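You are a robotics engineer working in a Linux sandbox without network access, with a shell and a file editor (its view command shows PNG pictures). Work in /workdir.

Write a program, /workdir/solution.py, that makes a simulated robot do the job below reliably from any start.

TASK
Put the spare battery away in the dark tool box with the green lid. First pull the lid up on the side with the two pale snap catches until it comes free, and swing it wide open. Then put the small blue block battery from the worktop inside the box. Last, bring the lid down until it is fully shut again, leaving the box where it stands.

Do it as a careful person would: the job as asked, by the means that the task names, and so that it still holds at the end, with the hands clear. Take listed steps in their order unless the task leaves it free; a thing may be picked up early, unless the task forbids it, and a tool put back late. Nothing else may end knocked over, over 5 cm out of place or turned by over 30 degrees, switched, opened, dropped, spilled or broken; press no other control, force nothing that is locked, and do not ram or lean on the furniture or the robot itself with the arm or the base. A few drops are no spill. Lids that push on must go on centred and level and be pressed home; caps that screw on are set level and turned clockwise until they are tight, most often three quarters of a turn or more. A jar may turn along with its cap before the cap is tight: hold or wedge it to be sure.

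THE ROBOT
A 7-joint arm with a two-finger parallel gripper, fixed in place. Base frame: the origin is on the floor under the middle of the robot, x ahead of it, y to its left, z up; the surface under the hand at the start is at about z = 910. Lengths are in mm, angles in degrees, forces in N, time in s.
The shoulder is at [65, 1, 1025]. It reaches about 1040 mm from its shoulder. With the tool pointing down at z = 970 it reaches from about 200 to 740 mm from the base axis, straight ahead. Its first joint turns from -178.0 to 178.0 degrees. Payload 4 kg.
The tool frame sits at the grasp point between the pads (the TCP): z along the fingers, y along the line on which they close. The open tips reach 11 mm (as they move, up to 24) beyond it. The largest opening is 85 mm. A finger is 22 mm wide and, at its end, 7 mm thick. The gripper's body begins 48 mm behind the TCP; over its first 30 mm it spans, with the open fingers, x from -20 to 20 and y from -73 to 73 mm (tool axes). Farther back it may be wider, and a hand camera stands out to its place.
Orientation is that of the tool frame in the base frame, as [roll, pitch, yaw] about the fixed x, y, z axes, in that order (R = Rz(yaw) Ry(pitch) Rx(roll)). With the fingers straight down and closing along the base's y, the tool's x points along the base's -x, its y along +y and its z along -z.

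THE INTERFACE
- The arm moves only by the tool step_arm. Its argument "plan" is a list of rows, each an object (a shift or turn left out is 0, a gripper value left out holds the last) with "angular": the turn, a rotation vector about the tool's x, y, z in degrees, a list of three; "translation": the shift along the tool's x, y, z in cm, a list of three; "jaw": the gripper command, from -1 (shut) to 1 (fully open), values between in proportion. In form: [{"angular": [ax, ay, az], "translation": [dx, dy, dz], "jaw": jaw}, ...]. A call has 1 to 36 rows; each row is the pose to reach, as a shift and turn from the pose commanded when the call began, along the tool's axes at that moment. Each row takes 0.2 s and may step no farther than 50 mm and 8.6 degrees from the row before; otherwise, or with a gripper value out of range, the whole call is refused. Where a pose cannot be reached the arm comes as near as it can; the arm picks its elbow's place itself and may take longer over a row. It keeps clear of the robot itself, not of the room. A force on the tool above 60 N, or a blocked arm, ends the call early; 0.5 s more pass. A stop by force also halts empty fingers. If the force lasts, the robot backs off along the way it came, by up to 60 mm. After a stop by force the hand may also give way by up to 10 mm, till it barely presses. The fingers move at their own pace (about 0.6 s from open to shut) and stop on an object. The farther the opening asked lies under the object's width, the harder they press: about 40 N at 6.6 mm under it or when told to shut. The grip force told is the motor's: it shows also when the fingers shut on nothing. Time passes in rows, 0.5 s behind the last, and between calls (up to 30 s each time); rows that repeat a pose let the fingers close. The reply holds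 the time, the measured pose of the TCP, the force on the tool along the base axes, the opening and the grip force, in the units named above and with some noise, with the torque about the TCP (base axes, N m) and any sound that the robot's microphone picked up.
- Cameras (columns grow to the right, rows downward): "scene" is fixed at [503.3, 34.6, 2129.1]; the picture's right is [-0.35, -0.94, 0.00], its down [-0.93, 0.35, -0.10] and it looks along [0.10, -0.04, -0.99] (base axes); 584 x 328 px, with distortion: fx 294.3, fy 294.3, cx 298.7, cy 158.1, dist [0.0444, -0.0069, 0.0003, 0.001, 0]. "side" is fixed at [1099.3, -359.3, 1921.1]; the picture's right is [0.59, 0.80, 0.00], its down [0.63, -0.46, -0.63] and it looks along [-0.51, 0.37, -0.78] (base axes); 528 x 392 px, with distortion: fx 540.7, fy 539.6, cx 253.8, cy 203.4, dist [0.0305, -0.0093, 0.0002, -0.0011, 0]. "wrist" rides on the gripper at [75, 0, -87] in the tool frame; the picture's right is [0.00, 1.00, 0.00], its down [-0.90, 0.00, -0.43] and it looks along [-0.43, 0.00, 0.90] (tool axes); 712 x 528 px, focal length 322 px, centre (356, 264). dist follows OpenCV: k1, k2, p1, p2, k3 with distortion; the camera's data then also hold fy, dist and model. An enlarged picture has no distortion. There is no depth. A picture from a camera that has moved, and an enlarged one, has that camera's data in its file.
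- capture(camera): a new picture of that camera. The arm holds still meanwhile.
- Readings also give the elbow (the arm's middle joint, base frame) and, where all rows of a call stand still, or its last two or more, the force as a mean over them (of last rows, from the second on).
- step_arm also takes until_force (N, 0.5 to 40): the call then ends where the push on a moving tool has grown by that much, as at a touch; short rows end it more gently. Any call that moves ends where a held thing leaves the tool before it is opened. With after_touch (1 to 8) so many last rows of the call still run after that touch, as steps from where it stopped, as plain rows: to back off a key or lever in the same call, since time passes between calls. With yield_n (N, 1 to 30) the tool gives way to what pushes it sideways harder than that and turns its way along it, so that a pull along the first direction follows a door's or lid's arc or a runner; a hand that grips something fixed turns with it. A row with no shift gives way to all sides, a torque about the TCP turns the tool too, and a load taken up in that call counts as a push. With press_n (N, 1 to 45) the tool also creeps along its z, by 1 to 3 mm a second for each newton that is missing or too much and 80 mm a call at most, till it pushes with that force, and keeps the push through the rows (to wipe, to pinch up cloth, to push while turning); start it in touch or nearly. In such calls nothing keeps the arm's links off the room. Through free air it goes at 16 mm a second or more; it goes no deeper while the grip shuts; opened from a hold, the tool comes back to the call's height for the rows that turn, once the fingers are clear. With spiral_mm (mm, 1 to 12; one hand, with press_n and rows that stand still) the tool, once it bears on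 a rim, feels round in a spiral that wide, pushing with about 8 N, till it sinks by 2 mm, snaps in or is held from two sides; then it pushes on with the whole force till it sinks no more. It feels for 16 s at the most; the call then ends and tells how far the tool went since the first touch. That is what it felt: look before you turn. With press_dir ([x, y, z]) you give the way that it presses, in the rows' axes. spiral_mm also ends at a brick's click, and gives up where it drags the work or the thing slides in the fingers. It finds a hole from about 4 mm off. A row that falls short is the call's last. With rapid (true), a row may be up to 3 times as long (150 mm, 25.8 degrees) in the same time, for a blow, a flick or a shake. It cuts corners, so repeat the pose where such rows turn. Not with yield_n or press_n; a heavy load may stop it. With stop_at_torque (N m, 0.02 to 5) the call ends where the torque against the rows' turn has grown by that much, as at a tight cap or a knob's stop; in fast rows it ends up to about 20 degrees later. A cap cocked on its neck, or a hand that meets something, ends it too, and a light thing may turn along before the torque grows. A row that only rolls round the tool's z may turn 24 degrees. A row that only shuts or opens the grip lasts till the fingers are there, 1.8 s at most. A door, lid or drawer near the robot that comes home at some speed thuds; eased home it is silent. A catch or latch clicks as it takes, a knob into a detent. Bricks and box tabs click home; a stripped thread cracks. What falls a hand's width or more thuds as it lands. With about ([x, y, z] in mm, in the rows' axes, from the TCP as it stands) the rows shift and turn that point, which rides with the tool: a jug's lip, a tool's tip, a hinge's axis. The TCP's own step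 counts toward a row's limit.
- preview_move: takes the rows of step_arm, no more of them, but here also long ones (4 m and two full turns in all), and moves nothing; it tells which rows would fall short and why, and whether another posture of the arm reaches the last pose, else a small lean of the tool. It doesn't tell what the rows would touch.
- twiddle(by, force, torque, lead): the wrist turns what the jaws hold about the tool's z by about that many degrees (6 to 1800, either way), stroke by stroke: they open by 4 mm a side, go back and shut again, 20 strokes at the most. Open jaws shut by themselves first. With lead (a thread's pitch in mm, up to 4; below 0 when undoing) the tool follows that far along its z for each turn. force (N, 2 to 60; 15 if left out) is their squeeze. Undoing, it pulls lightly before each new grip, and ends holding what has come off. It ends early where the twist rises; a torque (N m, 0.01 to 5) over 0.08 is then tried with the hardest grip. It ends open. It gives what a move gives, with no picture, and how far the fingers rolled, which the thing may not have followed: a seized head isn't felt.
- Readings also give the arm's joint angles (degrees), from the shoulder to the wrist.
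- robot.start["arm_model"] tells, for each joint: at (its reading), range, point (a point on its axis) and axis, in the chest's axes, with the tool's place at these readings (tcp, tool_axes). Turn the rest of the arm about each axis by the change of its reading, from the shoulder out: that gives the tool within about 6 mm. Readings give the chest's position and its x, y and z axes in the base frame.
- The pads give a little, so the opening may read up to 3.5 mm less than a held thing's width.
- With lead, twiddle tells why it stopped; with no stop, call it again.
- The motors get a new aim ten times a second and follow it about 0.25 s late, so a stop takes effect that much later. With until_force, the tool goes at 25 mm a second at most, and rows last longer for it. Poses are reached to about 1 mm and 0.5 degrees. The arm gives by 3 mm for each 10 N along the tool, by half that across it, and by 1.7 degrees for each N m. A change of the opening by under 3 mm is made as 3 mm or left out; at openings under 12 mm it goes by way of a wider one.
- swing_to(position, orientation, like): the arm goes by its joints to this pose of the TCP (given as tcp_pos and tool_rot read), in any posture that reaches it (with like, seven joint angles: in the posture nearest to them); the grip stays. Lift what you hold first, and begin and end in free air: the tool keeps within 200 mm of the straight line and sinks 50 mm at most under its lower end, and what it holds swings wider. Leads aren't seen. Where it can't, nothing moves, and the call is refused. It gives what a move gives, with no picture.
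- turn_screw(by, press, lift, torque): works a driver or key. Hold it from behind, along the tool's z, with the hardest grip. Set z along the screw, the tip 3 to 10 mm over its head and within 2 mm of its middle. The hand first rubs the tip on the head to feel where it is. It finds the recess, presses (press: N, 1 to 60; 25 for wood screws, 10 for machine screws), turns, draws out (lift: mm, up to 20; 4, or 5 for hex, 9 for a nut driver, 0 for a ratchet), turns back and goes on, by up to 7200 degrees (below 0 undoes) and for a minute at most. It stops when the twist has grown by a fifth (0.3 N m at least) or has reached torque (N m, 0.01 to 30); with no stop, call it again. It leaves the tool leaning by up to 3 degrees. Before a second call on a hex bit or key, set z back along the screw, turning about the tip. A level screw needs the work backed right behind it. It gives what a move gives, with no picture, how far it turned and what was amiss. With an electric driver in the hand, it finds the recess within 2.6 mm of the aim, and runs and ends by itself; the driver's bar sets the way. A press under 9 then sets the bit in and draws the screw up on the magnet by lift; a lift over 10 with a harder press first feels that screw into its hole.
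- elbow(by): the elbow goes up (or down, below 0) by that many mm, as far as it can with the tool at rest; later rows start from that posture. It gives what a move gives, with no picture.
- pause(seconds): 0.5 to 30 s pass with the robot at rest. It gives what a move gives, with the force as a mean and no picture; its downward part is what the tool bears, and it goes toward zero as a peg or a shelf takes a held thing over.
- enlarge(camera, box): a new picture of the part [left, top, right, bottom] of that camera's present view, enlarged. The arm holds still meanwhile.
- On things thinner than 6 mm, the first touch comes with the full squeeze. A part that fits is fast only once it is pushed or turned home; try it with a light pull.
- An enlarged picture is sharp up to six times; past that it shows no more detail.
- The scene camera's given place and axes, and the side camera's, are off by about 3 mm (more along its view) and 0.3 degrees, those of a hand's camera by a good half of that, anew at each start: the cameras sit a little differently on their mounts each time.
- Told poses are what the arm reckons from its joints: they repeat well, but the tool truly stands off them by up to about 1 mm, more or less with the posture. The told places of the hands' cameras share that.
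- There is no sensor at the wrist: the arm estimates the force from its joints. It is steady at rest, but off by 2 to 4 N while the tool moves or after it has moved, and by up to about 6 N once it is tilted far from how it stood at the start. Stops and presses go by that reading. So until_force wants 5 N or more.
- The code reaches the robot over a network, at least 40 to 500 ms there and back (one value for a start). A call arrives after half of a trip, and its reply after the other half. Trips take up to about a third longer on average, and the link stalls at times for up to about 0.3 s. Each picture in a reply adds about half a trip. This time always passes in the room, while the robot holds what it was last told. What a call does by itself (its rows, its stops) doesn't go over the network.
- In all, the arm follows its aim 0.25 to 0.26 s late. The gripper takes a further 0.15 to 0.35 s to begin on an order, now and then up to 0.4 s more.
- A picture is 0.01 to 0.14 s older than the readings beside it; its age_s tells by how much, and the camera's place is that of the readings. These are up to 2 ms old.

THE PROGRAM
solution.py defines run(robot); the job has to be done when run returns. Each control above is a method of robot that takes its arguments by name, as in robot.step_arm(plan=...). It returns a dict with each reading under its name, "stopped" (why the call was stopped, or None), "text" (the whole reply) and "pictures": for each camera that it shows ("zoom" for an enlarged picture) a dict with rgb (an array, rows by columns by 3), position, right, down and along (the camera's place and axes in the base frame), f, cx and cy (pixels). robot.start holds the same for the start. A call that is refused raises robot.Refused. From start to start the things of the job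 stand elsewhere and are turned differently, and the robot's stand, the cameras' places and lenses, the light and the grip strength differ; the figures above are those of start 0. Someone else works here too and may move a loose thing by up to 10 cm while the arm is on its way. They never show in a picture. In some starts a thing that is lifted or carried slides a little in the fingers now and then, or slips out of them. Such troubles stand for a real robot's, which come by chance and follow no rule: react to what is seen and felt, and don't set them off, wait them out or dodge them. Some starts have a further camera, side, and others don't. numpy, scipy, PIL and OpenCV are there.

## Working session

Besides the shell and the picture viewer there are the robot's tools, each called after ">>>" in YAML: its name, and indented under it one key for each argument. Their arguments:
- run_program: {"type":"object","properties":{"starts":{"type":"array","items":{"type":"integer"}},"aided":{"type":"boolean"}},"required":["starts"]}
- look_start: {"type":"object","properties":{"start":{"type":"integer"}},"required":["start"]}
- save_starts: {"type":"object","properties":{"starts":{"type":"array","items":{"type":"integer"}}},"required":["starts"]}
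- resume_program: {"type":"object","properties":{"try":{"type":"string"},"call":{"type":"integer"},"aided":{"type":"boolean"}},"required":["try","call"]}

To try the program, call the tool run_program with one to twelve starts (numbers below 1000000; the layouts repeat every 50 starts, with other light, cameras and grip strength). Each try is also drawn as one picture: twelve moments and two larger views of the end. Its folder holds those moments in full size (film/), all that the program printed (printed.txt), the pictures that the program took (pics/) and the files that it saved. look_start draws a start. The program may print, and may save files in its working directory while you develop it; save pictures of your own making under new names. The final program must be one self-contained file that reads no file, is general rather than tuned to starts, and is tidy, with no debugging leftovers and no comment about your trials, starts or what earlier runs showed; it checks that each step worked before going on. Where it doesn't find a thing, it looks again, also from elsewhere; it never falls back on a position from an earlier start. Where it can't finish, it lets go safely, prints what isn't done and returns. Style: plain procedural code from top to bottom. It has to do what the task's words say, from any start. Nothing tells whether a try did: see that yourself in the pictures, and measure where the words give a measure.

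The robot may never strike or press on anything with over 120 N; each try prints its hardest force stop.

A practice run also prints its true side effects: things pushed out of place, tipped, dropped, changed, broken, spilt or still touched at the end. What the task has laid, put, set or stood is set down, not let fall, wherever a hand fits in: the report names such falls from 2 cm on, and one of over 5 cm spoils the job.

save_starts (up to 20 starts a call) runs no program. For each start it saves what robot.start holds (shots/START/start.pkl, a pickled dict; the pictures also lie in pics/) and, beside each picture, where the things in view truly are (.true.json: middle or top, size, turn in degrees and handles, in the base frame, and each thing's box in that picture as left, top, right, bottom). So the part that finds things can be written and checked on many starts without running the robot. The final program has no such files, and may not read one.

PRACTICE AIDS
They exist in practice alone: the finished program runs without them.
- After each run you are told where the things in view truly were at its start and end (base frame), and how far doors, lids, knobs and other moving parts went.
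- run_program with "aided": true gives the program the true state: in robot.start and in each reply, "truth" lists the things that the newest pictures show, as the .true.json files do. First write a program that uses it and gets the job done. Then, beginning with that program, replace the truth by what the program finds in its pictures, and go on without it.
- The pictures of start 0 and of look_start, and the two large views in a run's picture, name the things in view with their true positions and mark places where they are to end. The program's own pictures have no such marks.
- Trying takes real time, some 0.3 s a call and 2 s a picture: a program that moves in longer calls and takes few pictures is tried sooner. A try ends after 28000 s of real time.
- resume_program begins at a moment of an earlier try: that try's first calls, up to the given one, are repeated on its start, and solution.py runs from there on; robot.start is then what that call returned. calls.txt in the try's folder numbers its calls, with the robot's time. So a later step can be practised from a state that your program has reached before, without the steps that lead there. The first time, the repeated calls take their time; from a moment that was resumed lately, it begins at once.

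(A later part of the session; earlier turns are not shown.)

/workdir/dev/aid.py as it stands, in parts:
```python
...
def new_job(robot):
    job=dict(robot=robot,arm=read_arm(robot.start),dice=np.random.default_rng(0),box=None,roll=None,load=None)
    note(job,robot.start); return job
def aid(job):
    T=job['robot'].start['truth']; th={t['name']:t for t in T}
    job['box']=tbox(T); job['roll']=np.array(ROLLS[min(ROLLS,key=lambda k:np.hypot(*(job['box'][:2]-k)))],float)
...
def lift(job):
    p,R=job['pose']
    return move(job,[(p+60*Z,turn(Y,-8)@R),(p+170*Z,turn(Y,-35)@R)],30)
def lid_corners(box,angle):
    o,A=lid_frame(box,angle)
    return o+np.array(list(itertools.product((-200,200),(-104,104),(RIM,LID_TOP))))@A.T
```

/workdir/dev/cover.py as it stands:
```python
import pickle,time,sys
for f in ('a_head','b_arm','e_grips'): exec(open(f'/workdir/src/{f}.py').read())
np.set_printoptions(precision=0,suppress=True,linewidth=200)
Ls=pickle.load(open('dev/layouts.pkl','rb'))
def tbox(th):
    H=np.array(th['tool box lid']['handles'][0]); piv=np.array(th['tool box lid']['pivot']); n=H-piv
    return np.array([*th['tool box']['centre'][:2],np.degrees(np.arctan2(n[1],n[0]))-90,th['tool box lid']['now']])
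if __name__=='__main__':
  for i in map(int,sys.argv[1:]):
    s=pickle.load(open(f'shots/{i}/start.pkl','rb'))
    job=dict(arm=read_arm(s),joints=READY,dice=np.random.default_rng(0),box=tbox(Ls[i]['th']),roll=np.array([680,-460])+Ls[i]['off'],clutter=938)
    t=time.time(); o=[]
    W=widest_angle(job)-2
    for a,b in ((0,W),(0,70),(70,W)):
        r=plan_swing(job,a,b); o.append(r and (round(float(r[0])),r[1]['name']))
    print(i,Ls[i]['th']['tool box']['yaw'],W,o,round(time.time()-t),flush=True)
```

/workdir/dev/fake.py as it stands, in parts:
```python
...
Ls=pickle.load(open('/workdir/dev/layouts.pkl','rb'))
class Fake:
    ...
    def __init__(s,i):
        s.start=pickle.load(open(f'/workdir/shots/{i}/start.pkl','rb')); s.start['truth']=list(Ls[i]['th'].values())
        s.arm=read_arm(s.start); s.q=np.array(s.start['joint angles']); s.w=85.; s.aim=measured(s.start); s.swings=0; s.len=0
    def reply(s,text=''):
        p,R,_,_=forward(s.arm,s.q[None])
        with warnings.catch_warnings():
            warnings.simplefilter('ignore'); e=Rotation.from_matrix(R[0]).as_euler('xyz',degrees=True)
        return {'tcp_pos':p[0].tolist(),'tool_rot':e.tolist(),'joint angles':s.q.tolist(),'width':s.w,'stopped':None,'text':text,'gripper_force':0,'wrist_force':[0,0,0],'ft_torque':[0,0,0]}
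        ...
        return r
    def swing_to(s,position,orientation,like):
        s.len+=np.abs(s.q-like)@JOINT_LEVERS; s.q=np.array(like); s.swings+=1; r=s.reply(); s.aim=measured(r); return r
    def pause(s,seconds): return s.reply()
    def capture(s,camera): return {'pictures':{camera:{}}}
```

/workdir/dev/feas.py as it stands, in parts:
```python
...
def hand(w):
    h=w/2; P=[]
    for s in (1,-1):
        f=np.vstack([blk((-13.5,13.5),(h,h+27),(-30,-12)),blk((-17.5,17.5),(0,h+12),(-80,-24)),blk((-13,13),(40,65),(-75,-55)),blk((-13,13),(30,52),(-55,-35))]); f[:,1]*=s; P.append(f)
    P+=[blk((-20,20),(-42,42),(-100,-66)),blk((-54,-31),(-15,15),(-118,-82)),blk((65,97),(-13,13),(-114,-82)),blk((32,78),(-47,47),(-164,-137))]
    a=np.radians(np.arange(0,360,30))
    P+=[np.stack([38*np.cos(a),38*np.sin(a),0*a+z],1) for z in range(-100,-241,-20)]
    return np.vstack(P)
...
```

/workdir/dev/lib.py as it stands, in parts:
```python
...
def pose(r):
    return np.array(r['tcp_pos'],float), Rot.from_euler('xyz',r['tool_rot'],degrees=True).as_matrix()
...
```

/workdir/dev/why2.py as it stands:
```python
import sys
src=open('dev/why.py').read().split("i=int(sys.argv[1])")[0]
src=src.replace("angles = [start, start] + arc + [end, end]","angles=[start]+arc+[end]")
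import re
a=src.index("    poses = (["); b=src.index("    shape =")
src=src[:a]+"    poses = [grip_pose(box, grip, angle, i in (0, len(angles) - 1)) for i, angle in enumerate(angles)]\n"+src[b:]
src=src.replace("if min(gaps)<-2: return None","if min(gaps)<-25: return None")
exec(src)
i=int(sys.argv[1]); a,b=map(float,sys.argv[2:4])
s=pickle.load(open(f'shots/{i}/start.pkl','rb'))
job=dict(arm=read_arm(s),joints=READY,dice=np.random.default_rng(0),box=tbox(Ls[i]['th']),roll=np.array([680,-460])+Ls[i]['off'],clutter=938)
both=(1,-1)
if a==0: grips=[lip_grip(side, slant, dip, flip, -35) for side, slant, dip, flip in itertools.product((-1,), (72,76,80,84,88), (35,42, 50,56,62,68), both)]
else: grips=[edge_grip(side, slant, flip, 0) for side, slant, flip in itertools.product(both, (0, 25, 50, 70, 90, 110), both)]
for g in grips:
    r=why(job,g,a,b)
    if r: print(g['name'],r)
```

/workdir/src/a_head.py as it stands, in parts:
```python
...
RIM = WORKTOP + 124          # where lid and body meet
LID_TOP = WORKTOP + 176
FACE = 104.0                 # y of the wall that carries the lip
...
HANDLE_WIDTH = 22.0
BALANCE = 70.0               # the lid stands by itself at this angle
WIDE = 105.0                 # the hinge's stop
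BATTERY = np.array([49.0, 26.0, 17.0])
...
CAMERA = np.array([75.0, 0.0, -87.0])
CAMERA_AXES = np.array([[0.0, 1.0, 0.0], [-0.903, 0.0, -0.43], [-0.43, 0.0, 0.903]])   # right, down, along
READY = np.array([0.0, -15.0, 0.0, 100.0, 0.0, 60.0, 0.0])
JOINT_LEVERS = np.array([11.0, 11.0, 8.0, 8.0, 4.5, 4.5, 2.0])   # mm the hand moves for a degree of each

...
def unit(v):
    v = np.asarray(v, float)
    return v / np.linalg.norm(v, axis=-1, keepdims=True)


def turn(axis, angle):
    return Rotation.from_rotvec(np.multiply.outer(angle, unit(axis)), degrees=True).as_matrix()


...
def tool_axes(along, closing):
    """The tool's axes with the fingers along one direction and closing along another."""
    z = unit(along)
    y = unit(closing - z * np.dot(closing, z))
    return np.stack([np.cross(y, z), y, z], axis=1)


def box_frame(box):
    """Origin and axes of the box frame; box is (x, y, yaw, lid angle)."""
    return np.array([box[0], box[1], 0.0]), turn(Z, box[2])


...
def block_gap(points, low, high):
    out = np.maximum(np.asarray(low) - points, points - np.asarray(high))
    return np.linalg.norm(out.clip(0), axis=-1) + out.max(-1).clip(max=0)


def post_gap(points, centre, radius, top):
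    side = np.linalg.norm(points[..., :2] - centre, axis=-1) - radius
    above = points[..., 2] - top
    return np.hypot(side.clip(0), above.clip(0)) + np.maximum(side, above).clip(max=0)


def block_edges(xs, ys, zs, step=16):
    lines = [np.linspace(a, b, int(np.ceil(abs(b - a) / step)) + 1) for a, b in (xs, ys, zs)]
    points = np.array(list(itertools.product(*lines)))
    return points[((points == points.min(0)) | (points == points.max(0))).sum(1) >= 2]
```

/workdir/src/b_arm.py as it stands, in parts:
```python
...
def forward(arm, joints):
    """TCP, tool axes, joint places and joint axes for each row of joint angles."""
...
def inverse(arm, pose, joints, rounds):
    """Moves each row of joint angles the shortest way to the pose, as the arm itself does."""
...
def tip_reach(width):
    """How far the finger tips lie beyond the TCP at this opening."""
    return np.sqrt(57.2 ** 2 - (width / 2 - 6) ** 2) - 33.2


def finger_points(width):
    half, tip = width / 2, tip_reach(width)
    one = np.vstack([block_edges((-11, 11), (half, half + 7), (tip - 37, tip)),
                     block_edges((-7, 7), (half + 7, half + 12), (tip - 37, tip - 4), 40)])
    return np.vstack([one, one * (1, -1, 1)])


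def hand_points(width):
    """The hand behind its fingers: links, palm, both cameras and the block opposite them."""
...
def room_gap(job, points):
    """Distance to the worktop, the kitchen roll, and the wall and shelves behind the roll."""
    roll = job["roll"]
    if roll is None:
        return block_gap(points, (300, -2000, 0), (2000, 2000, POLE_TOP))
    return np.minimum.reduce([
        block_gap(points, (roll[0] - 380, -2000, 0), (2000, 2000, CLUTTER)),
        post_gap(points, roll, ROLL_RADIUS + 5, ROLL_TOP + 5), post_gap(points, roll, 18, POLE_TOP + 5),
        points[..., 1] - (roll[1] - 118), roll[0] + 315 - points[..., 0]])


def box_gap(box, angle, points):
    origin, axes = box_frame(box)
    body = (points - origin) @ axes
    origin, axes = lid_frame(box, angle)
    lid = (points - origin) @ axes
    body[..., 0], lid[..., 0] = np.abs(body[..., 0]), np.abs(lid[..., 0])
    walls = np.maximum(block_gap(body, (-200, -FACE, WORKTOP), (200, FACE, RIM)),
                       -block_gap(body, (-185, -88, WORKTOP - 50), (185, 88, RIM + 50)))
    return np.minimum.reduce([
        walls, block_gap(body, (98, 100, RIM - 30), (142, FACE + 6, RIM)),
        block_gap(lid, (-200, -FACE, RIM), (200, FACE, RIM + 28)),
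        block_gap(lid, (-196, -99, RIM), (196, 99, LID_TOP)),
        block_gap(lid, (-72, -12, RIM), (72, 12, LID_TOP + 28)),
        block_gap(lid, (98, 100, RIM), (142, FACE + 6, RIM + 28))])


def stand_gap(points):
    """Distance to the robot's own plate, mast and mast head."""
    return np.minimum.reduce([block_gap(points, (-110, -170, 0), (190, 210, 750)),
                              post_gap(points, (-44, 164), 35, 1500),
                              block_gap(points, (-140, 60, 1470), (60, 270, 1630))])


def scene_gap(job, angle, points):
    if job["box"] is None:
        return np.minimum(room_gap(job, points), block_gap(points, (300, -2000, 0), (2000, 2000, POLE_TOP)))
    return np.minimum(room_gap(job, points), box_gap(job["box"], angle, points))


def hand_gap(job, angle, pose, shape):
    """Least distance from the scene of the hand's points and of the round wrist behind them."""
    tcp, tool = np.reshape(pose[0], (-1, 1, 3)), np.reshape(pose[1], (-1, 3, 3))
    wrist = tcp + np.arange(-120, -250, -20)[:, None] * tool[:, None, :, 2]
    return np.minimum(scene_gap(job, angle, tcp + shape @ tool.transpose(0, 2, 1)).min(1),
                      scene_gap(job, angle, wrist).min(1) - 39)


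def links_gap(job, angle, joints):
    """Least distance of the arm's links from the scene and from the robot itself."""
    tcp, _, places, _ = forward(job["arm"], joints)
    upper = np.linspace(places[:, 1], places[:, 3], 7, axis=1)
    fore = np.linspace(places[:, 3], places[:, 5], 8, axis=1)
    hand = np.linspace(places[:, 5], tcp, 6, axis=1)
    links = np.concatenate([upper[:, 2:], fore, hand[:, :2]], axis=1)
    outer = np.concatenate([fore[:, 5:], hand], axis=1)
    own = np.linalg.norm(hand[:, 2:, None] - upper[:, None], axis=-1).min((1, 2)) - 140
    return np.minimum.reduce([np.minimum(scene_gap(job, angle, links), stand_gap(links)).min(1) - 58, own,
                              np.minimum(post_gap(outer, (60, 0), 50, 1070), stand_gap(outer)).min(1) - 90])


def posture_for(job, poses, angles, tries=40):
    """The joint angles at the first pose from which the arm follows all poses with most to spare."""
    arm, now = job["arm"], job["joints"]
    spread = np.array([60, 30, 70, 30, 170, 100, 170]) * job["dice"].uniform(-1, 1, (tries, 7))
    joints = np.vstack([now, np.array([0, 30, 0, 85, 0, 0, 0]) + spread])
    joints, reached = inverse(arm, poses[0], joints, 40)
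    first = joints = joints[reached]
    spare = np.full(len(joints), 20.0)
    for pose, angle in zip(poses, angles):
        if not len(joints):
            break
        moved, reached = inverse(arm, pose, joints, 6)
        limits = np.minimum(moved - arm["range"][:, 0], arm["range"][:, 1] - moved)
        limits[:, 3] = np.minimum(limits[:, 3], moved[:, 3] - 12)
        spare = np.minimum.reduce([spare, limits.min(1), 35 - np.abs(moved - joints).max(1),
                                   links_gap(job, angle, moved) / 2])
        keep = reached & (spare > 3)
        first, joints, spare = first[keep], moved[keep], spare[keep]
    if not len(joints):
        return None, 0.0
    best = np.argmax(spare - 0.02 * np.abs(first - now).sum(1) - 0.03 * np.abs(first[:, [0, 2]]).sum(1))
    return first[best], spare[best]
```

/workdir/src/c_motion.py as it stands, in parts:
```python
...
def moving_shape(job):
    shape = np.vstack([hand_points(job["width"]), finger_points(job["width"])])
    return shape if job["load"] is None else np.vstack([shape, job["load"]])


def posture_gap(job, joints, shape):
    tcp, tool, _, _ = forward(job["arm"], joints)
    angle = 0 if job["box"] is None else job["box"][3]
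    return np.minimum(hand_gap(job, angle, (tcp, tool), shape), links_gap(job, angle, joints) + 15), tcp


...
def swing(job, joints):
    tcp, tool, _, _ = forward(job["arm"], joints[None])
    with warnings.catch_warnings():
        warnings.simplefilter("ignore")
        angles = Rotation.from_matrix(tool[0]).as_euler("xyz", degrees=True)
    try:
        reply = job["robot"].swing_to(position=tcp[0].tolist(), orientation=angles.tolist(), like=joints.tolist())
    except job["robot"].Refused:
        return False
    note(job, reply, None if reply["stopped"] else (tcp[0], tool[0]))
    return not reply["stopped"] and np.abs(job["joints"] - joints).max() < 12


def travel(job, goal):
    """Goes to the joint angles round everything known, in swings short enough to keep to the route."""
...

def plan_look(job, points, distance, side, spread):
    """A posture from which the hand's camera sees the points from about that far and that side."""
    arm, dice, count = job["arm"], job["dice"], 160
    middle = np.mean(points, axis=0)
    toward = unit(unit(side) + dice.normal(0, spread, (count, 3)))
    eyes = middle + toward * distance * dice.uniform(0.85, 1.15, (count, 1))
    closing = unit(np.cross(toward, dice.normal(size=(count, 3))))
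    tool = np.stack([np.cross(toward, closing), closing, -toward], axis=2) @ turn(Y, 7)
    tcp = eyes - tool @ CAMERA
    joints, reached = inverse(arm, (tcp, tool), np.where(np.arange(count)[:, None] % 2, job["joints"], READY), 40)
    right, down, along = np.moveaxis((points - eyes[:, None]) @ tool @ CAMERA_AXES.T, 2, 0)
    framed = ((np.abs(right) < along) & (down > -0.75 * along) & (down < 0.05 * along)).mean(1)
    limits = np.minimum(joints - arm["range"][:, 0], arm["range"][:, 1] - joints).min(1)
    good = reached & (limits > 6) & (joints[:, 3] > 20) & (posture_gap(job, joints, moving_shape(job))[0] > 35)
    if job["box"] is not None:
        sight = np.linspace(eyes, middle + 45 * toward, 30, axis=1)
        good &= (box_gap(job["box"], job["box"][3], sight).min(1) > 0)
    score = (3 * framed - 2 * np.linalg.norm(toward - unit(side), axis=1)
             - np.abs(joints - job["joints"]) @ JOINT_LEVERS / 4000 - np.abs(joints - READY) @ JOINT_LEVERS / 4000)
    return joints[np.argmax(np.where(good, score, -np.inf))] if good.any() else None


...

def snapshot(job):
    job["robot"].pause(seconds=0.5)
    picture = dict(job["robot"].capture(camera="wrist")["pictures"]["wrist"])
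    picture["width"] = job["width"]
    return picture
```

View /workdir/dev/t.png

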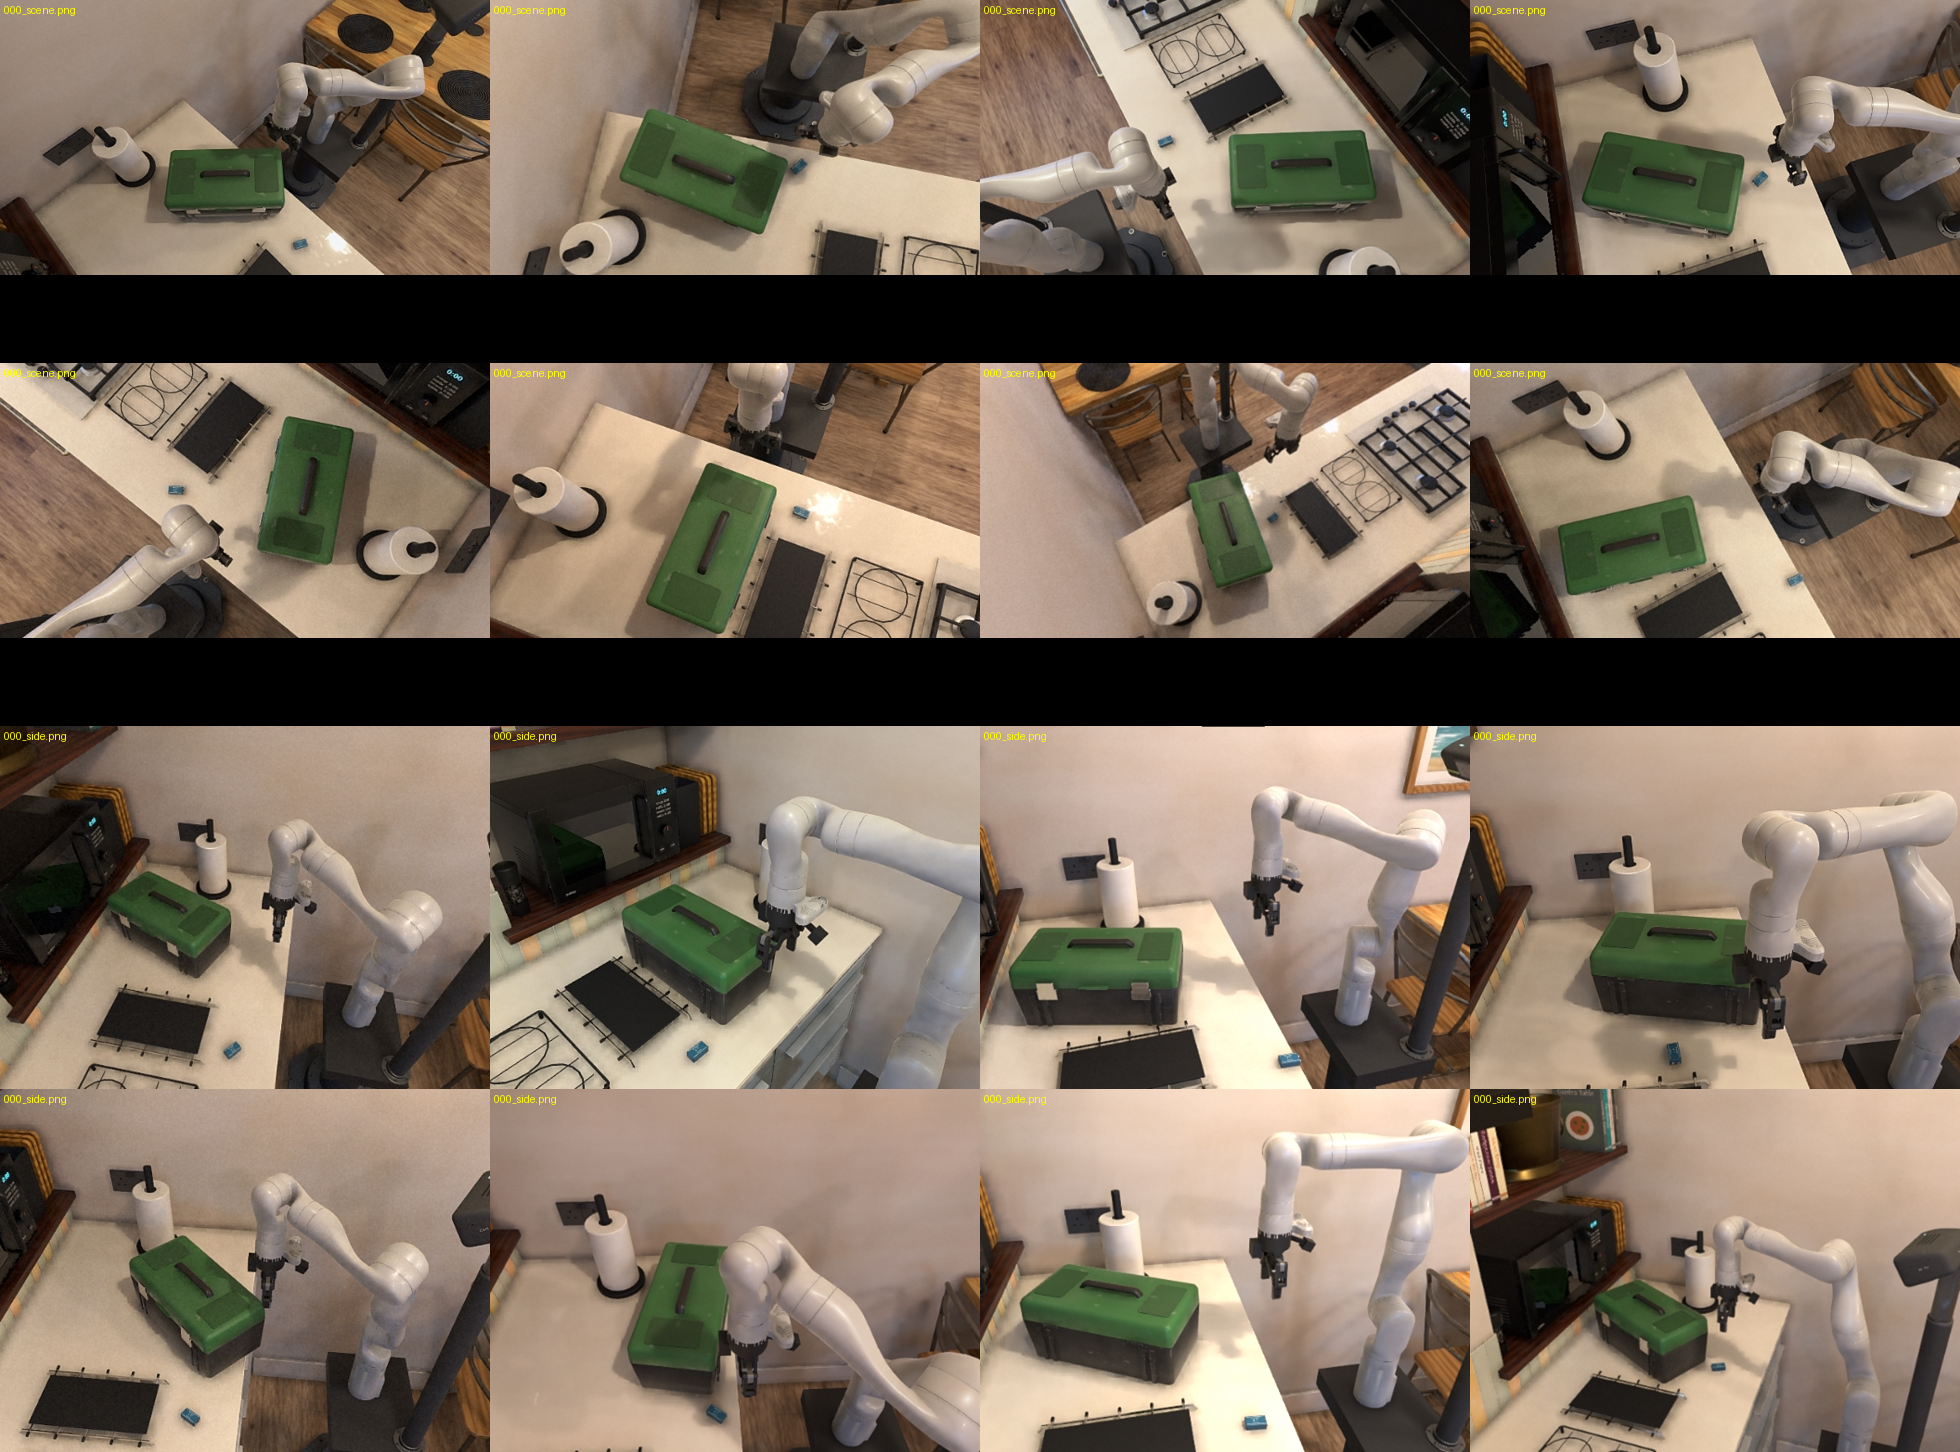

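```bash
cd /workdir; cat > /tmp/w.py <<'EOF'
exec(open('/workdir/dev/fake.py').read())
def proj(cam, P):
    P=np.asarray(P,float)-cam['position']
    x,y,z=P@cam['right'],P@cam['down'],P@cam['along']
    x=x/z;y=y/z
    if 'dist' in cam:
        k1,k2,p1,p2,k3=cam['dist']; r2=x*x+y*y; k=1+k1*r2+k2*r2**2+k3*r2**3
        x,y=x*k+2*p1*x*y+p2*(r2+2*x*x), y*k+p1*(r2+2*y*y)+2*p2*x*y
    return np.stack([cam['cx']+cam['f']*x, cam['cy']+cam.get('fy',cam['f'])*y],-1)
tiles=[]
for i in range(30):
    s=pickle.load(open(f'shots/{i}/start.pkl','rb'))
    for nm in ('scene','side'):
        c=s['pictures'].get(nm)
        if not c: continue
        uv=proj(c,[-44,164,1550]); H,W=c['rgb'].shape[:2]
        if -10<uv[0]<W+10 and -10<uv[1]<H+10:
            im=cv2.resize(np.array(c['rgb'])[...,::-1],None,fx=3,fy=3,interpolation=cv2.INTER_CUBIC).copy()
            for p in proj(c,block_edges((-140,60),(60,270),(1470,1630),8)): cv2.circle(im,tuple((p*3+1).astype(int)),1,(0,0,255),-1)
            for p in proj(c,block_edges((-90,20),(95,225),(1520,1600),4)): cv2.circle(im,tuple((p*3+1).astype(int)),1,(0,255,255),-1)
            for p in proj(c,[[-44,164,z] for z in range(750,1650,50)]): cv2.circle(im,tuple((p*3+1).astype(int)),3,(0,255,0),-1)
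            im=cv2.copyMakeBorder(im,300,300,300,300,0); u,v=(uv*3+300).astype(int)
            t=im[v-240:v+240,u-240:u+240].copy(); cv2.putText(t,f'{i}{nm}',(5,20),0,0.7,(0,255,255)); tiles.append(t)
print(len(tiles)); tiles=tiles[:12]
while len(tiles)%4: tiles.append(tiles[0]*0)
cv2.imwrite('dev/t.png',np.vstack([np.hstack(tiles[k:k+4]) for k in range(0,len(tiles),4)]))
EOF
python /tmp/w.py
```

```text
8
```

View /workdir/dev/t.png

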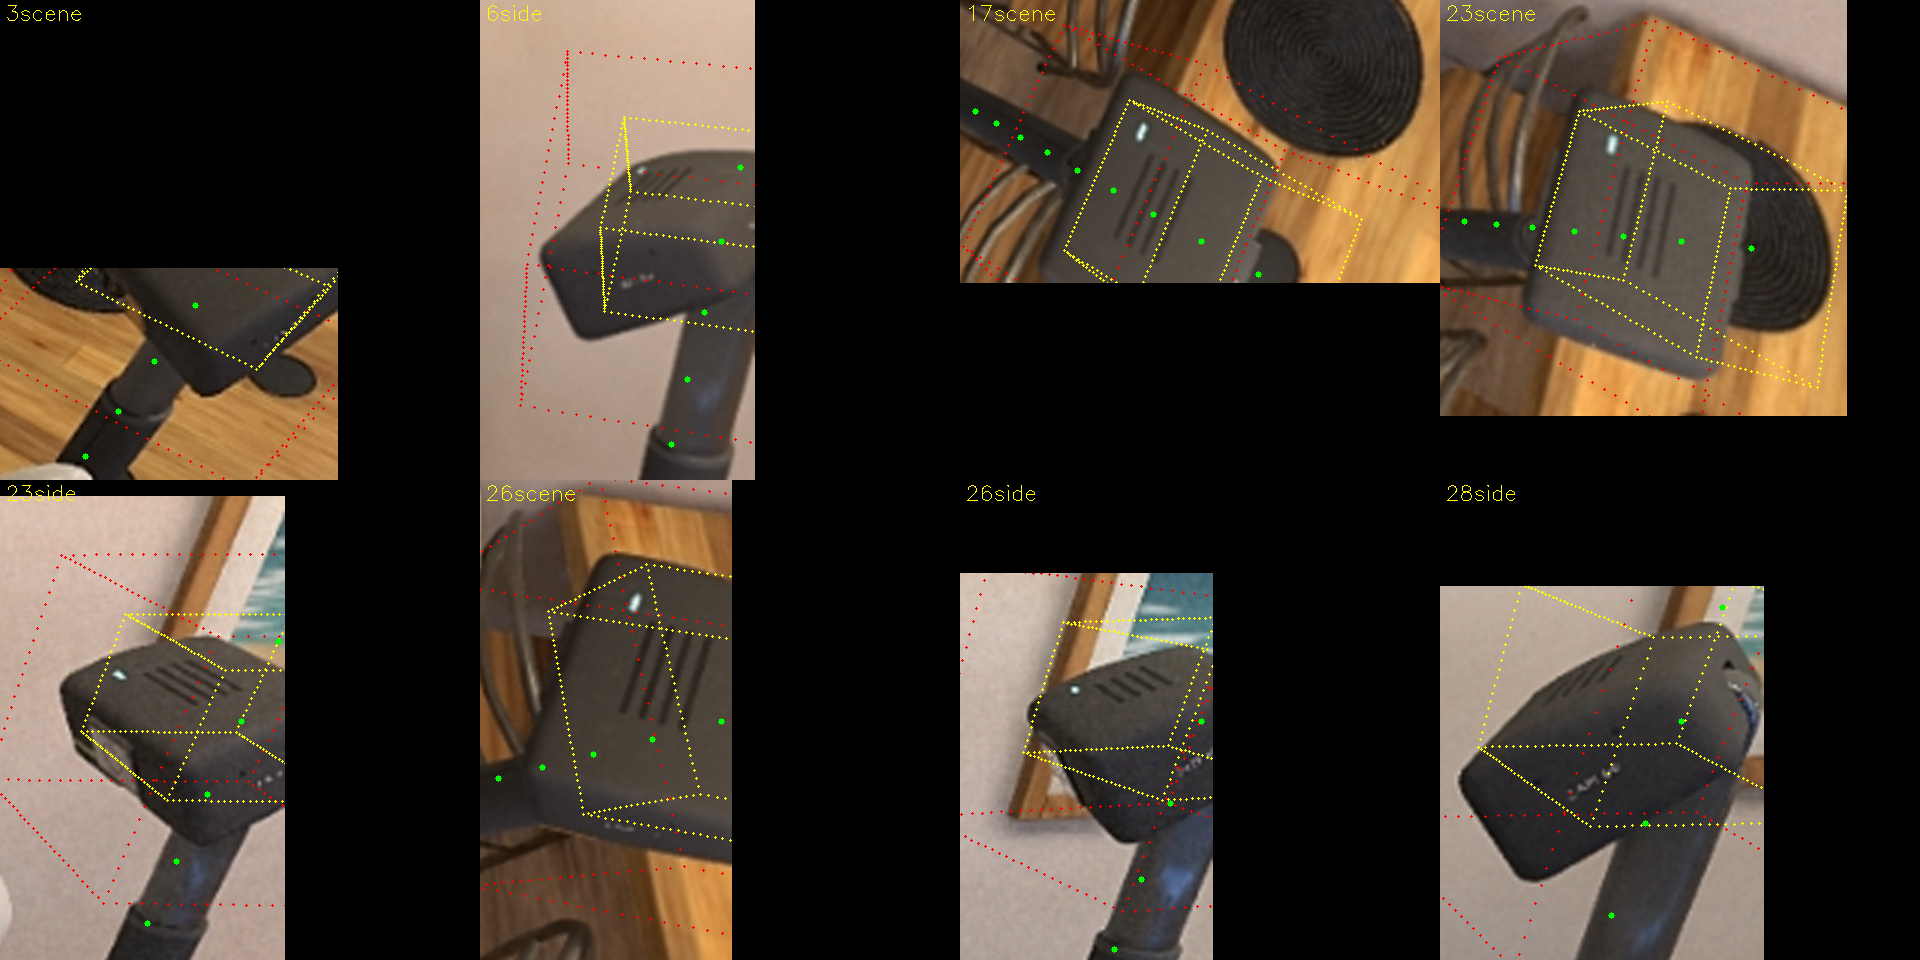

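```bash
cd /workdir; python - <<'EOF'
p='src/b_arm.py'; s=open(p).read()
s=s.replace("block_gap(points, (-140, 60, 1470), (60, 270, 1630))","block_gap(points, (-80, 88, 1505), (52, 245, 1605))").replace("post_gap(points, (-44, 164), 35, 1500)","post_gap(points, (-44, 164), 28, 1510)")
a=s.index("    own = np.linalg"); b=s.index("def posture_for")
s=s[:a]+'''    own = np.minimum.reduce([np.linalg.norm(hand[:, 2:, None] - upper[:, None], axis=-1).min((1, 2)) - 140,
                             np.minimum(post_gap(outer, (60, 0), 50, 1070), stand_gap(outer)).min(1) - 90,
                             stand_gap(links).min(1) - 58])
    return np.minimum(scene_gap(job, angle, links).min(1) - 58, own + 10)


'''+s[b:]
open(p,'w').write(s)
p='src/c_motion.py'; s=open(p).read()
a=s.index("def plan_look"); b=s.index("def snapshot")
s=s[:a]+'''def plan_look(job, points, distance, side):
    """Postures, the best first, from which the hand's camera sees the points from about that far and side."""
    arm, dice, count = job["arm"], job["dice"], 6000
    middle = np.mean(points, axis=0)
    toward = unit(unit(side) + dice.normal(size=(count, 3)) * dice.uniform(0.05, 0.7, (count, 1)))
    nearness = dice.uniform(0.75, 1.3, count)
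    eyes = middle + toward * distance * nearness[:, None]
    closing = unit(np.cross(toward, dice.normal(size=(count, 3))))
    tool = np.stack([np.cross(toward, closing), closing, -toward], axis=2) @ turn(Y, 7)
    tcp = eyes - tool @ CAMERA
    right, down, along = np.moveaxis((points - eyes[:, None]) @ tool @ CAMERA_AXES.T, 2, 0)
    framed = ((np.abs(right) < along) & (down > -0.78 * along) & (down < 0.08 * along)).mean(1)
    stretch = np.linalg.norm(tcp - WRIST_LENGTH * tool[:, :, 2] - arm["points"][1], axis=1)
    score = (4 * framed - 2 * np.linalg.norm(toward - unit(side), axis=1) - np.abs(nearness - 1)
             - 10 * ((stretch > 700) | (stretch < 330) | (toward[:, 2] < 0.3)))
    chosen = np.argsort(-score * dice.uniform(0.8, 1, count))[:150]
    tcp, tool, eyes, score = tcp[chosen], tool[chosen], eyes[chosen], score[chosen]
    joints, reached = inverse(arm, (tcp, tool), np.tile([job["joints"], SURVEY], (75, 1)), 40)
    limits = np.minimum(joints - arm["range"][:, 0], arm["range"][:, 1] - joints).min(1)
    good = reached & (limits > 5) & (posture_gap(job, joints, moving_shape(job))[0] > 32)
    if job["box"] is not None:
        sight = np.linspace(eyes, middle + 60 * toward[chosen], 40, axis=1)
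        good &= box_gap(job["box"], job["box"][3], sight).min(1) > 0
    score -= (np.abs(joints - job["joints"]) + np.abs(joints - SURVEY) / 2) @ JOINT_LEVERS / 3000
    return joints[good][np.argsort(-score[good])]


def look(job, points, distance, side):
    """Takes the hand's camera to where it sees the points, and gives its picture."""
    for lean in (0, 0.5, 1.5):
        postures = plan_look(job, np.reshape(points, (-1, 3)), distance, unit(side) + lean * (Z - X))
        if len(postures) and travel(job, postures[0]):
            break
    return snapshot(job)


'''+s[b:]
s=s.replace('''    return not reply["stopped"] and np.abs(job["joints"] - joints).max() < 12
''','''    elbows = forward(job["arm"], np.array([job["joints"], joints]))[2][:, 3]
    return not reply["stopped"] and np.linalg.norm(elbows[0] - elbows[1]) < 50
''')
open(p,'w').write(s)
p='src/a_head.py'; s=open(p).read()
s=s.replace("READY = np.array([0.0, -15.0, 0.0, 100.0, 0.0, 60.0, 0.0])\n","WRIST_LENGTH = 309.0\nSURVEY = np.array([8.0, -12.0, 0.0, 58.0, 0.0, 86.0, 0.0])   # joint angles for a view of the whole worktop\n")
open(p,'w').write(s)
EOF
sed -i 's/joints=READY/joints=SURVEY/' dev/cover.py dev/why.py dev/why2.py
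cat > /tmp/w.py <<'EOF'
exec(open('/workdir/dev/fake.py').read())
r=Fake(0); tcp,tool,pl,_=forward(r.arm,SURVEY[None]); print(tcp,tool,pl,np.linalg.norm(tcp-pl[0,5]), tcp+tool@CAMERA)
for i in range(30):
    r=Fake(i); job=new_job(r); ok=lift(job)
    t=time.time(); a=travel(job,SURVEY); out=[a,r.swings,round(r.len),round(time.time()-t,1)]
    aid(job); box=job['box']; n=box_frame(box)[1][:,1]
    n=n*np.sign(n@(np.array([200,300,0])-[*box[:2],0]))
    r.swings=r.len=0; t=time.time(); look(job,lid_corners(box,0),450,Z+1.0*n)
    p,R=job['pose']; eye=p+R@CAMERA; o,A=box_frame(box)
    print(i,ok,out,r.swings,round(r.len),round(time.time()-t,1),((eye-o)@A-[0,0,1060]).round(),job['joints'].round())
EOF
python /tmp/w.py
```

```text
[[ 424.7   52.7 1447.6]] [[[ 0.7  0.1  0.7]
  [ 0.1 -1.   0.1]
  [ 0.7 -0.  -0.7]]] [[[  59.9    0.   896.4]
  [  60.6   -5.4 1024.8]
  [  18.2  -17.7 1230.5]
  [ -26.   -17.5 1436.3]
  [ 121.6    9.7 1581.1]
  [ 197.    20.4 1654.7]
  [ 320.2   38.  1542.7]]] 309.50023220058284 [[ 410.4   50.6 1561.6]]
0 True [True, 5, 1936, 0.0] 2 889 0.1 [ 260. -153.  328.] [18. 17.  0. 42. 30. 94. 77.]
1 True [True, 5, 1933, 0.0] 3 958 0.1 [ 166. -318.  288.] [ 25.  15. -11.  56.  47.  92.  69.]
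2 True [True, 5, 2074, 0.0] 3 916 0.1 [ 173. -248.  345.] [ 22.  11.  -4.  47.  36. 104.  71.]
3 True [True, 13, 4831, 0.8] 3 1286 0.1 [ -44. -276.  295.] [-22.   7.  34.  59. -43. 108. -89.]
4 True [True, 9, 3426, 0.7] 3 1210 0.1 [  0. 312. 316.] [ -0. -50.  25. 105.   8.  70.   6.]
5 True [True, 2, 884, 0.0] 3 1295 0.1 [ 314. -212.  270.] [ 30.  25. -11.  45.  57. 105.  58.]
6 True [True, 2, 848, 0.0] 3 1050 0.1 [-339.  175.  282.] [ 24.  20. -10.  52.  52.  95.  55.]
7 True [True, 8, 3377, 0.7] 2 693 0.1 [-217.  263.  317.] [13. 11.  5. 54. 24. 80. 92.]
8 True [True, 8, 3378, 0.0] 2 873 0.1 [ 190. -242.  339.] [ 18.  13.   3.  46.  36. 103.  67.]
9 True [True, 3, 926, 0.0] 3 1038 0.1 [-57. 312. 323.] [ 25.  14.   3.  44.  36. 104.  97.]
10 True [True, 2, 852, 0.0] 3 1081 0.1 [  7. 329. 336.] [  6. -52.  32.  96.   3.  83.  17.]
11 True [True, 9, 3634, 0.1] 3 1017 0.1 [-335.  248.  312.] [ 24.  10. -22.  63.  55. 100.  36.]
12 True [True, 5, 2110, 0.0] 3 983 0.1 [ 162. -232.  307.] [ 29.   1. -18.  63.  40. 111.  71.]
13 True [True, 2, 860, 0.0] 2 748 0.1 [-187.  292.  301.] [20.  8. -2. 59. 40. 93. 78.]
14 True [True, 2, 882, 0.0] 3 951 0.1 [  90. -262.  303.] [ 27.   8.  -5.  55.  40. 111.  79.]
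15 True [True, 5, 2091, 0.0] 2 839 0.1 [ 251. -196.  311.] [11. 19.  7. 44. 21. 82. 89.]
16 True [True, 11, 4016, 0.7] 3 1120 0.1 [-303.  160.  316.] [ 26.  19. -10.  45.  47. 101.  61.]
17 True [True, 4, 1656, 0.0] 4 1368 0.1 [-34. 279. 319.] [ 12.  25. -44.  59.  67. 106. -78.]
18 True [True, 2, 824, 0.0] 2 887 0.1 [ 174. -310.  292.] [19. 19.  0. 48. 38. 87. 82.]
19 True [True, 2, 712, 0.0] 3 979 0.1 [ 251. -196.  311.] [ 26.   2. -25.  66.  43. 100.  52.]
20 True [True, 5, 2076, 0.0] 3 927 0.1 [  62. -315.  320.] [ 24.  11.  -1.  50.  37. 101.  96.]
21 True [True, 13, 4804, 0.7] 3 1107 0.1 [-320.  191.  223.] [ 24.  13. -20.  75.  59.  86.  45.]
22 True [True, 2, 849, 0.0] 2 845 0.1 [ 105. -314.  264.] [20. 15.  3. 57. 40. 89. 94.]
23 True [True, 7, 2743, 0.6] 3 916 0.1 [-233.  266.  309.] [22. 16. -7. 50. 41. 90. 69.]
24 True [True, 4, 1383, 0.0] 2 773 0.1 [ 176. -252.  305.] [ 20.   9.  -4.  58.  43. 104.  54.]
25 True [True, 2, 852, 0.0] 2 881 0.1 [ 201. -214.  311.] [16. 18.  4. 44. 30. 92. 76.]
26 True [True, 2, 883, 0.0] 3 1078 0.1 [-180.  227.  298.] [ 23.  21.  -1.  42.  41. 107.  66.]
27 True [True, 5, 2078, 0.0] 2 633 0.1 [-251.  198.  310.] [16.  7. -0. 61. 30. 82. 78.]
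28 True [True, 2, 820, 0.0] 3 943 0.1 [  73. -291.  315.] [ 26.   9.  -0.  52.  41. 111.  83.]
29 True [True, 2, 816, 0.0] 3 909 0.1 [  53. -311.  324.] [ 25.   7.   0.  52.  39. 107.  93.]
```

```bash
cd /workdir; sed -i 's/SURVEY = np.array(\[8.0,/SURVEY = np.array([-6.0,/; s/^BALANCE = 70.0 /BALANCE = 71.0 /' src/a_head.py
cat > src/f_battery.py <<'EOF'
# ---------------------------------------------------------------- ways to hold the battery

def battery_pose(foot, height, width, bearing, pitch, back=0.0):
    """The tool's pose round a battery that stands on this point, the fingers pitched toward the bearing."""
    axes = turn(Z, bearing) @ turn(Y, -pitch) @ tool_axes(-Z, -Y)
    past_middle = (height / 2 - 3 - 11 * abs(np.sin(np.radians(pitch)))) / np.cos(np.radians(pitch))
    return foot + height / 2 * Z + (past_middle - tip_reach(width) - back) * axes[:, 2], axes


def plan_entry(job, foot, grasp, bearing, back):
    """How much room the hand has on a straight way in, with the poses on that way."""
    poses = [battery_pose(foot, grasp["height"], grasp["width"], bearing, grasp["pitch"], part)
             for part in np.linspace(back, 0, 7)]
    places, axes = np.array([pose[0] for pose in poses]), np.array([pose[1] for pose in poses])
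    fingers = places[:, None] + finger_points(grasp["open"]) @ poses[0][1].T
    angle = job["box"][3]
    return min(hand_gap(job, angle, (places, axes), hand_points(grasp["open"])).min(),
               box_gap(job["box"], angle, fingers).min()), poses


def plan_setting_down(job, grasp):
    """Where on the box's floor this grasp can lay the battery: the poses in, and the first posture."""
    origin, axes = box_frame(job["box"])
    back = (RIM + 35 - BOX_FLOOR) / np.cos(np.radians(grasp["pitch"]))
    ways = []
    for along, across, bearing in itertools.product((-120, -80, -40, 0, 40, 80, 120), (0, 15), range(0, 360, 45)):
        foot = origin + axes @ (along, across, BOX_FLOOR)
        gap, poses = plan_entry(job, foot, grasp, job["box"][2] + bearing, back)
        stretch = max(np.linalg.norm(place - WRIST_LENGTH * tool[:, 2] - job["arm"]["points"][1])
                      for place, tool in poses)
        if gap > 5 and stretch < 720:
            ways.append((min(gap, 20) - abs(along) / 40 - max(stretch - 620, 0) / 10, poses))
    for score, poses in sorted(ways, key=lambda way: -way[0])[:10]:
        joints, spare = posture_for(job, poses, [job["box"][3]] * len(poses))
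        if joints is not None:
            return score + min(spare, 12), poses, joints
    return None


def plan_picking(job, battery, picture):
    """The best grasp of the battery that also lets the hand into the box."""
    ways, into_box = [], {}
    for quarter, pitch in itertools.product(range(4), (0, 15, 30, 45)):
        width = battery["size"][1 - quarter % 2]
        grasp = {"height": battery["size"][2], "width": width, "open": width + 16, "pitch": pitch,
                 "bearing": battery["yaw"] + 90 * quarter}
        gap, poses = plan_entry(job, battery["foot"], grasp, grasp["bearing"], 75)
        if gap > 2:
            crowded = clutter_under(picture, battery, poses, grasp["open"])
            ways.append((min(gap, 15) - 150 * crowded - width / 4 - abs(pitch - 15) / 8, grasp, poses))
    best = None
    for score, grasp, poses in sorted(ways, key=lambda way: -way[0]):
        if best and best[0] > score + 38:
            break
        joints, spare = posture_for(job, poses, [job["box"][3]] * len(poses))
        if joints is None:
            continue
        kind = grasp["width"], grasp["pitch"]
        if kind not in into_box:
            into_box[kind] = plan_setting_down(job, grasp)
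        if into_box[kind] and (not best or score + min(spare, 12) + into_box[kind][0] > best[0]):
            best = score + min(spare, 12) + into_box[kind][0], grasp, joints
    return best


EOF
sed -i 's/^LID_TOP = /BOX_FLOOR = WORKTOP + 4\nLID_TOP = /' src/a_head.py
cat > /tmp/w.py <<'EOF'
exec(open('/workdir/dev/fake.py').read())
def clutter_under(*a): return 0
for i in map(int,sys.argv[1:]):
    r=Fake(i); job=new_job(r); aid(job); job['box'][3]=105; job['joints']=SURVEY
    b=Ls[i]['th']['new battery']; bat=dict(foot=np.array([*b['centre'][:2],910]),yaw=b['yaw'],size=BATTERY)
    t=time.time(); p=plan_picking(job,bat,None)
    if p:
        d=plan_setting_down(job,p[1]); o,A=box_frame(job['box'])
        print(i,round(p[0]),p[1]['width'],p[1]['pitch'],round(p[1]['bearing'])%360,round(d[0]),((d[1][-1][0]-o)@A).round(),round(time.time()-t,1))
    else: print(i,None)
EOF
(python /tmp/w.py $(seq 0 2 29) > /tmp/c1 &  python /tmp/w.py $(seq 1 2 29) > /tmp/c2; wait); sort -n /tmp/c1 /tmp/c2
```

```text
0 None
1 None
2 None
3 None
4 None
5 None
6 None
7 None
8 None
9 None
10 None
11 None
12 None
13 None
14 None
15 None
16 None
17 None
18 None
19 None
20 None
21 None
22 None
23 None
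24 None
25 None
26 None
27 None
28 None
29 None
```

```bash
cd /workdir; cat > /tmp/w2.py <<'EOF'
exec(open('/workdir/dev/fake.py').read())
i=9
r=Fake(i); job=new_job(r); aid(job); job['box'][3]=105; job['joints']=SURVEY
b=Ls[i]['th']['new battery']; battery=dict(foot=np.array([*b['centre'][:2],910]),yaw=b['yaw'],size=BATTERY)
for quarter, pitch in itertools.product(range(2), (0, 15, 30, 45)):
    width = battery["size"][1 - quarter % 2]
    grasp = {"height": battery["size"][2], "width": width, "open": width + 16, "pitch": pitch,"bearing": battery["yaw"] + 90 * quarter}
    gap, poses = plan_entry(job, battery["foot"], grasp, grasp["bearing"], 75)
    print(pitch,gap,poses[-1][0],posture_for(job, poses, [105] * len(poses)),plan_setting_down(job,grasp))
EOF
python /tmp/w2.py; grep -n "def hand_gap" -A8 src/b_arm.py
```

```text
0 23.571874156924537 [443.  176.  936.6] (array([ 14.2,  18.1, -14. ,  91.9,   4.6,  70.6, -83. ]), np.float64(20.0)) None
15 21.071020190007516 [439.8 180.4 938.6] (array([ 37.5,  16.9,  -1.8,  95. ,  16.6,  69.8, -99.3]), np.float64(20.0)) None
30 14.430502333101913 [436.1 185.5 938.9] (array([  49.1,   21.3,   -4.3,   96.2,   31.3,   74.7, -119. ]), np.float64(20.0)) None
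45 5.102860904181739 [431.9 191.3 937.4] (array([  61.1,   29.5,   -2.3,   95.9,   40.5,   81.9, -133.2]), np.float64(20.0)) None
0 25.43456357930563 [443.  176.  933.9] (array([22.1, 17.5, -3.2, 92.5,  1. , 69.9, 10.5]), np.float64(20.0)) None
15 22.87024000944075 [439.2 173.2 936.1] (array([  1. ,   6. , -21.7, 110.2,  -1.7,  49.7,  14.7]), np.float64(20.0)) None
30 16.043638692244485 [434.5 169.9 936.6] (array([ -2.5,  -4.6, -15.4, 128.2, -25. ,  30.6,  41.7]), np.float64(13.99186439291978)) None
45 6.419981225991705 [429.2 166.  935.6] (None, 0.0) None
108:def hand_gap(job, angle, pose, shape):
109-    """Least distance from the scene of the hand's points and of the round wrist behind them."""
110-    tcp, tool = np.reshape(pose[0], (-1, 1, 3)), np.reshape(pose[1], (-1, 3, 3))
111-    wrist = tcp + np.arange(-120, -250, -20)[:, None] * tool[:, None, :, 2]
112-    return np.minimum(scene_gap(job, angle, tcp + shape @ tool.transpose(0, 2, 1)).min(1),
113-                      scene_gap(job, angle, wrist).min(1) - 39)
114-
115-
116-def links_gap(job, angle, joints):
```

```bash
cd /workdir; cat >> /tmp/w2.py <<'EOF'
origin, axes = box_frame(job["box"]); grasp['pitch']=15; grasp['width']=26; grasp['open']=42
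foot = origin + axes @ (-40, 0, BOX_FLOOR)
gap, poses = plan_entry(job, foot, grasp, job["box"][2], 160); print(gap)
for p,R in poses:
    P=p+hand_points(42)@R.T; print(p,room_gap(job,P).min(),box_gap(job['box'],105,P).min(),box_gap(job['box'],105,p+finger_points(42)@R.T).min())
print(posture_for(job, poses, [105] * len(poses)))
EOF
python /tmp/w2.py | tail -9
```

```text
-13.525040778682751
[ 590.  -193.  1097.2] 148.55624671197688 72.33450705727523 39.066446050100694
[ 596.2 -190.  1071.4] 148.77904713536904 57.86113036188317 25.221509206624205
[ 602.4 -187.  1045.6] 128.10310832750793 32.103108327507925 25.675066265544046
[ 608.6 -183.9 1019.9] 102.34508629313291 25.035019161026185 46.77434548807378
[ 614.8 -180.9  994.1] 76.58706425875778 25.35967501291225 54.99999999999993
[ 621.  -177.9  968.4] 50.82904222438265 21.99999999999993 54.99999999999992
[ 627.2 -174.9  942.6] 25.071020190007516 21.999999999999915 54.99999999999992
(array([-30.2,  28.2,  -6.6,  62. ,  -8.5,  80.5,  51.3]), np.float64(20.0))
```

```bash
cd /workdir; python - <<'EOF'
p='src/a_head.py'; s=open(p).read()
a=s.index("def post_gap"); b=s.index("def block_edges")
s=s[:a]+'''def upright_gap(beside, above):
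    return np.hypot(beside.clip(0), above.clip(0)) + np.maximum(beside, above).clip(max=0)


def post_gap(points, centre, radius, top):
    return upright_gap(np.linalg.norm(points[..., :2] - centre, axis=-1) - radius, points[..., 2] - top)


'''+s[b:]
open(p,'w').write(s)
p='src/b_arm.py'; s=open(p).read()
a=s.index("    walls = np.maximum"); b=s.index("    return np.minimum.reduce([\n        walls")
s=s[:a]+'''    outline = block_gap(body[..., :2], (-200, -FACE), (200, FACE))
    walls = upright_gap(np.maximum(outline, -15 - outline), body[..., 2] - RIM)
'''+s[b:]
open(p,'w').write(s)
EOF
(python /tmp/w.py $(seq 0 2 29) > /tmp/c1 &  python /tmp/w.py $(seq 1 2 29) > /tmp/c2; wait); sort -n /tmp/c1 /tmp/c2
```

```text
0 48 26.0 15 100 27 [ 85.   0. 943.] 0.5
1 47 26.0 15 227 27 [ 84.  11. 943.] 0.5
2 42 49.0 30 333 32 [ 10.   0. 941.] 0.5
3 52 26.0 15 148 32 [ -5.   0. 943.] 0.5
4 48 26.0 30 323 30 [ 12.  -0. 943.] 0.5
5 48 26.0 15 175 28 [ 85.  -0. 943.] 0.5
6 48 26.0 30 27 30 [-12.   0. 943.] 0.5
7 44 26.0 30 291 26 [-12.  -0. 943.] 1.0
8 48 26.0 30 303 30 [ 12.  -0. 943.] 0.5
9 50 26.0 15 306 30 [-45.   0. 943.] 0.5
10 52 26.0 15 6 32 [  5.   0. 943.] 0.5
11 49 26.0 15 340 29 [-85.   0. 943.] 0.5
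12 None
13 48 26.0 30 309 30 [-12.   0. 943.] 0.8
14 52 26.0 15 202 32 [  5.  -0. 943.] 0.5
15 43 26.0 30 318 25 [ 52.   0. 943.] 1.0
16 48 26.0 15 230 28 [-85.  -0. 943.] 0.5
17 46 26.0 15 9 25 [-85.   0. 943.] 0.6
18 44 26.0 30 265 26 [ 12.   0. 943.] 0.5
19 24 49.0 45 357 21 [-23.  -0. 940.] 0.8
20 52 26.0 15 342 31 [ 44.  11. 943.] 0.5
21 47 26.0 15 176 26 [-85.   0. 943.] 0.5
22 49 26.0 15 234 29 [ 84.  11. 943.] 0.5
23 44 26.0 15 359 24 [-85.   0. 943.] 0.8
24 27 26.0 45 275 20 [-21.  -0. 941.] 0.5
25 None
26 52 26.0 15 325 32 [ -5.   0. 943.] 0.5
27 48 26.0 15 343 28 [-85.  -0. 943.] 0.5
28 52 26.0 15 175 32 [  5.   0. 943.] 0.6
29 52 26.0 15 151 32 [  5.  -0. 943.] 0.5
```

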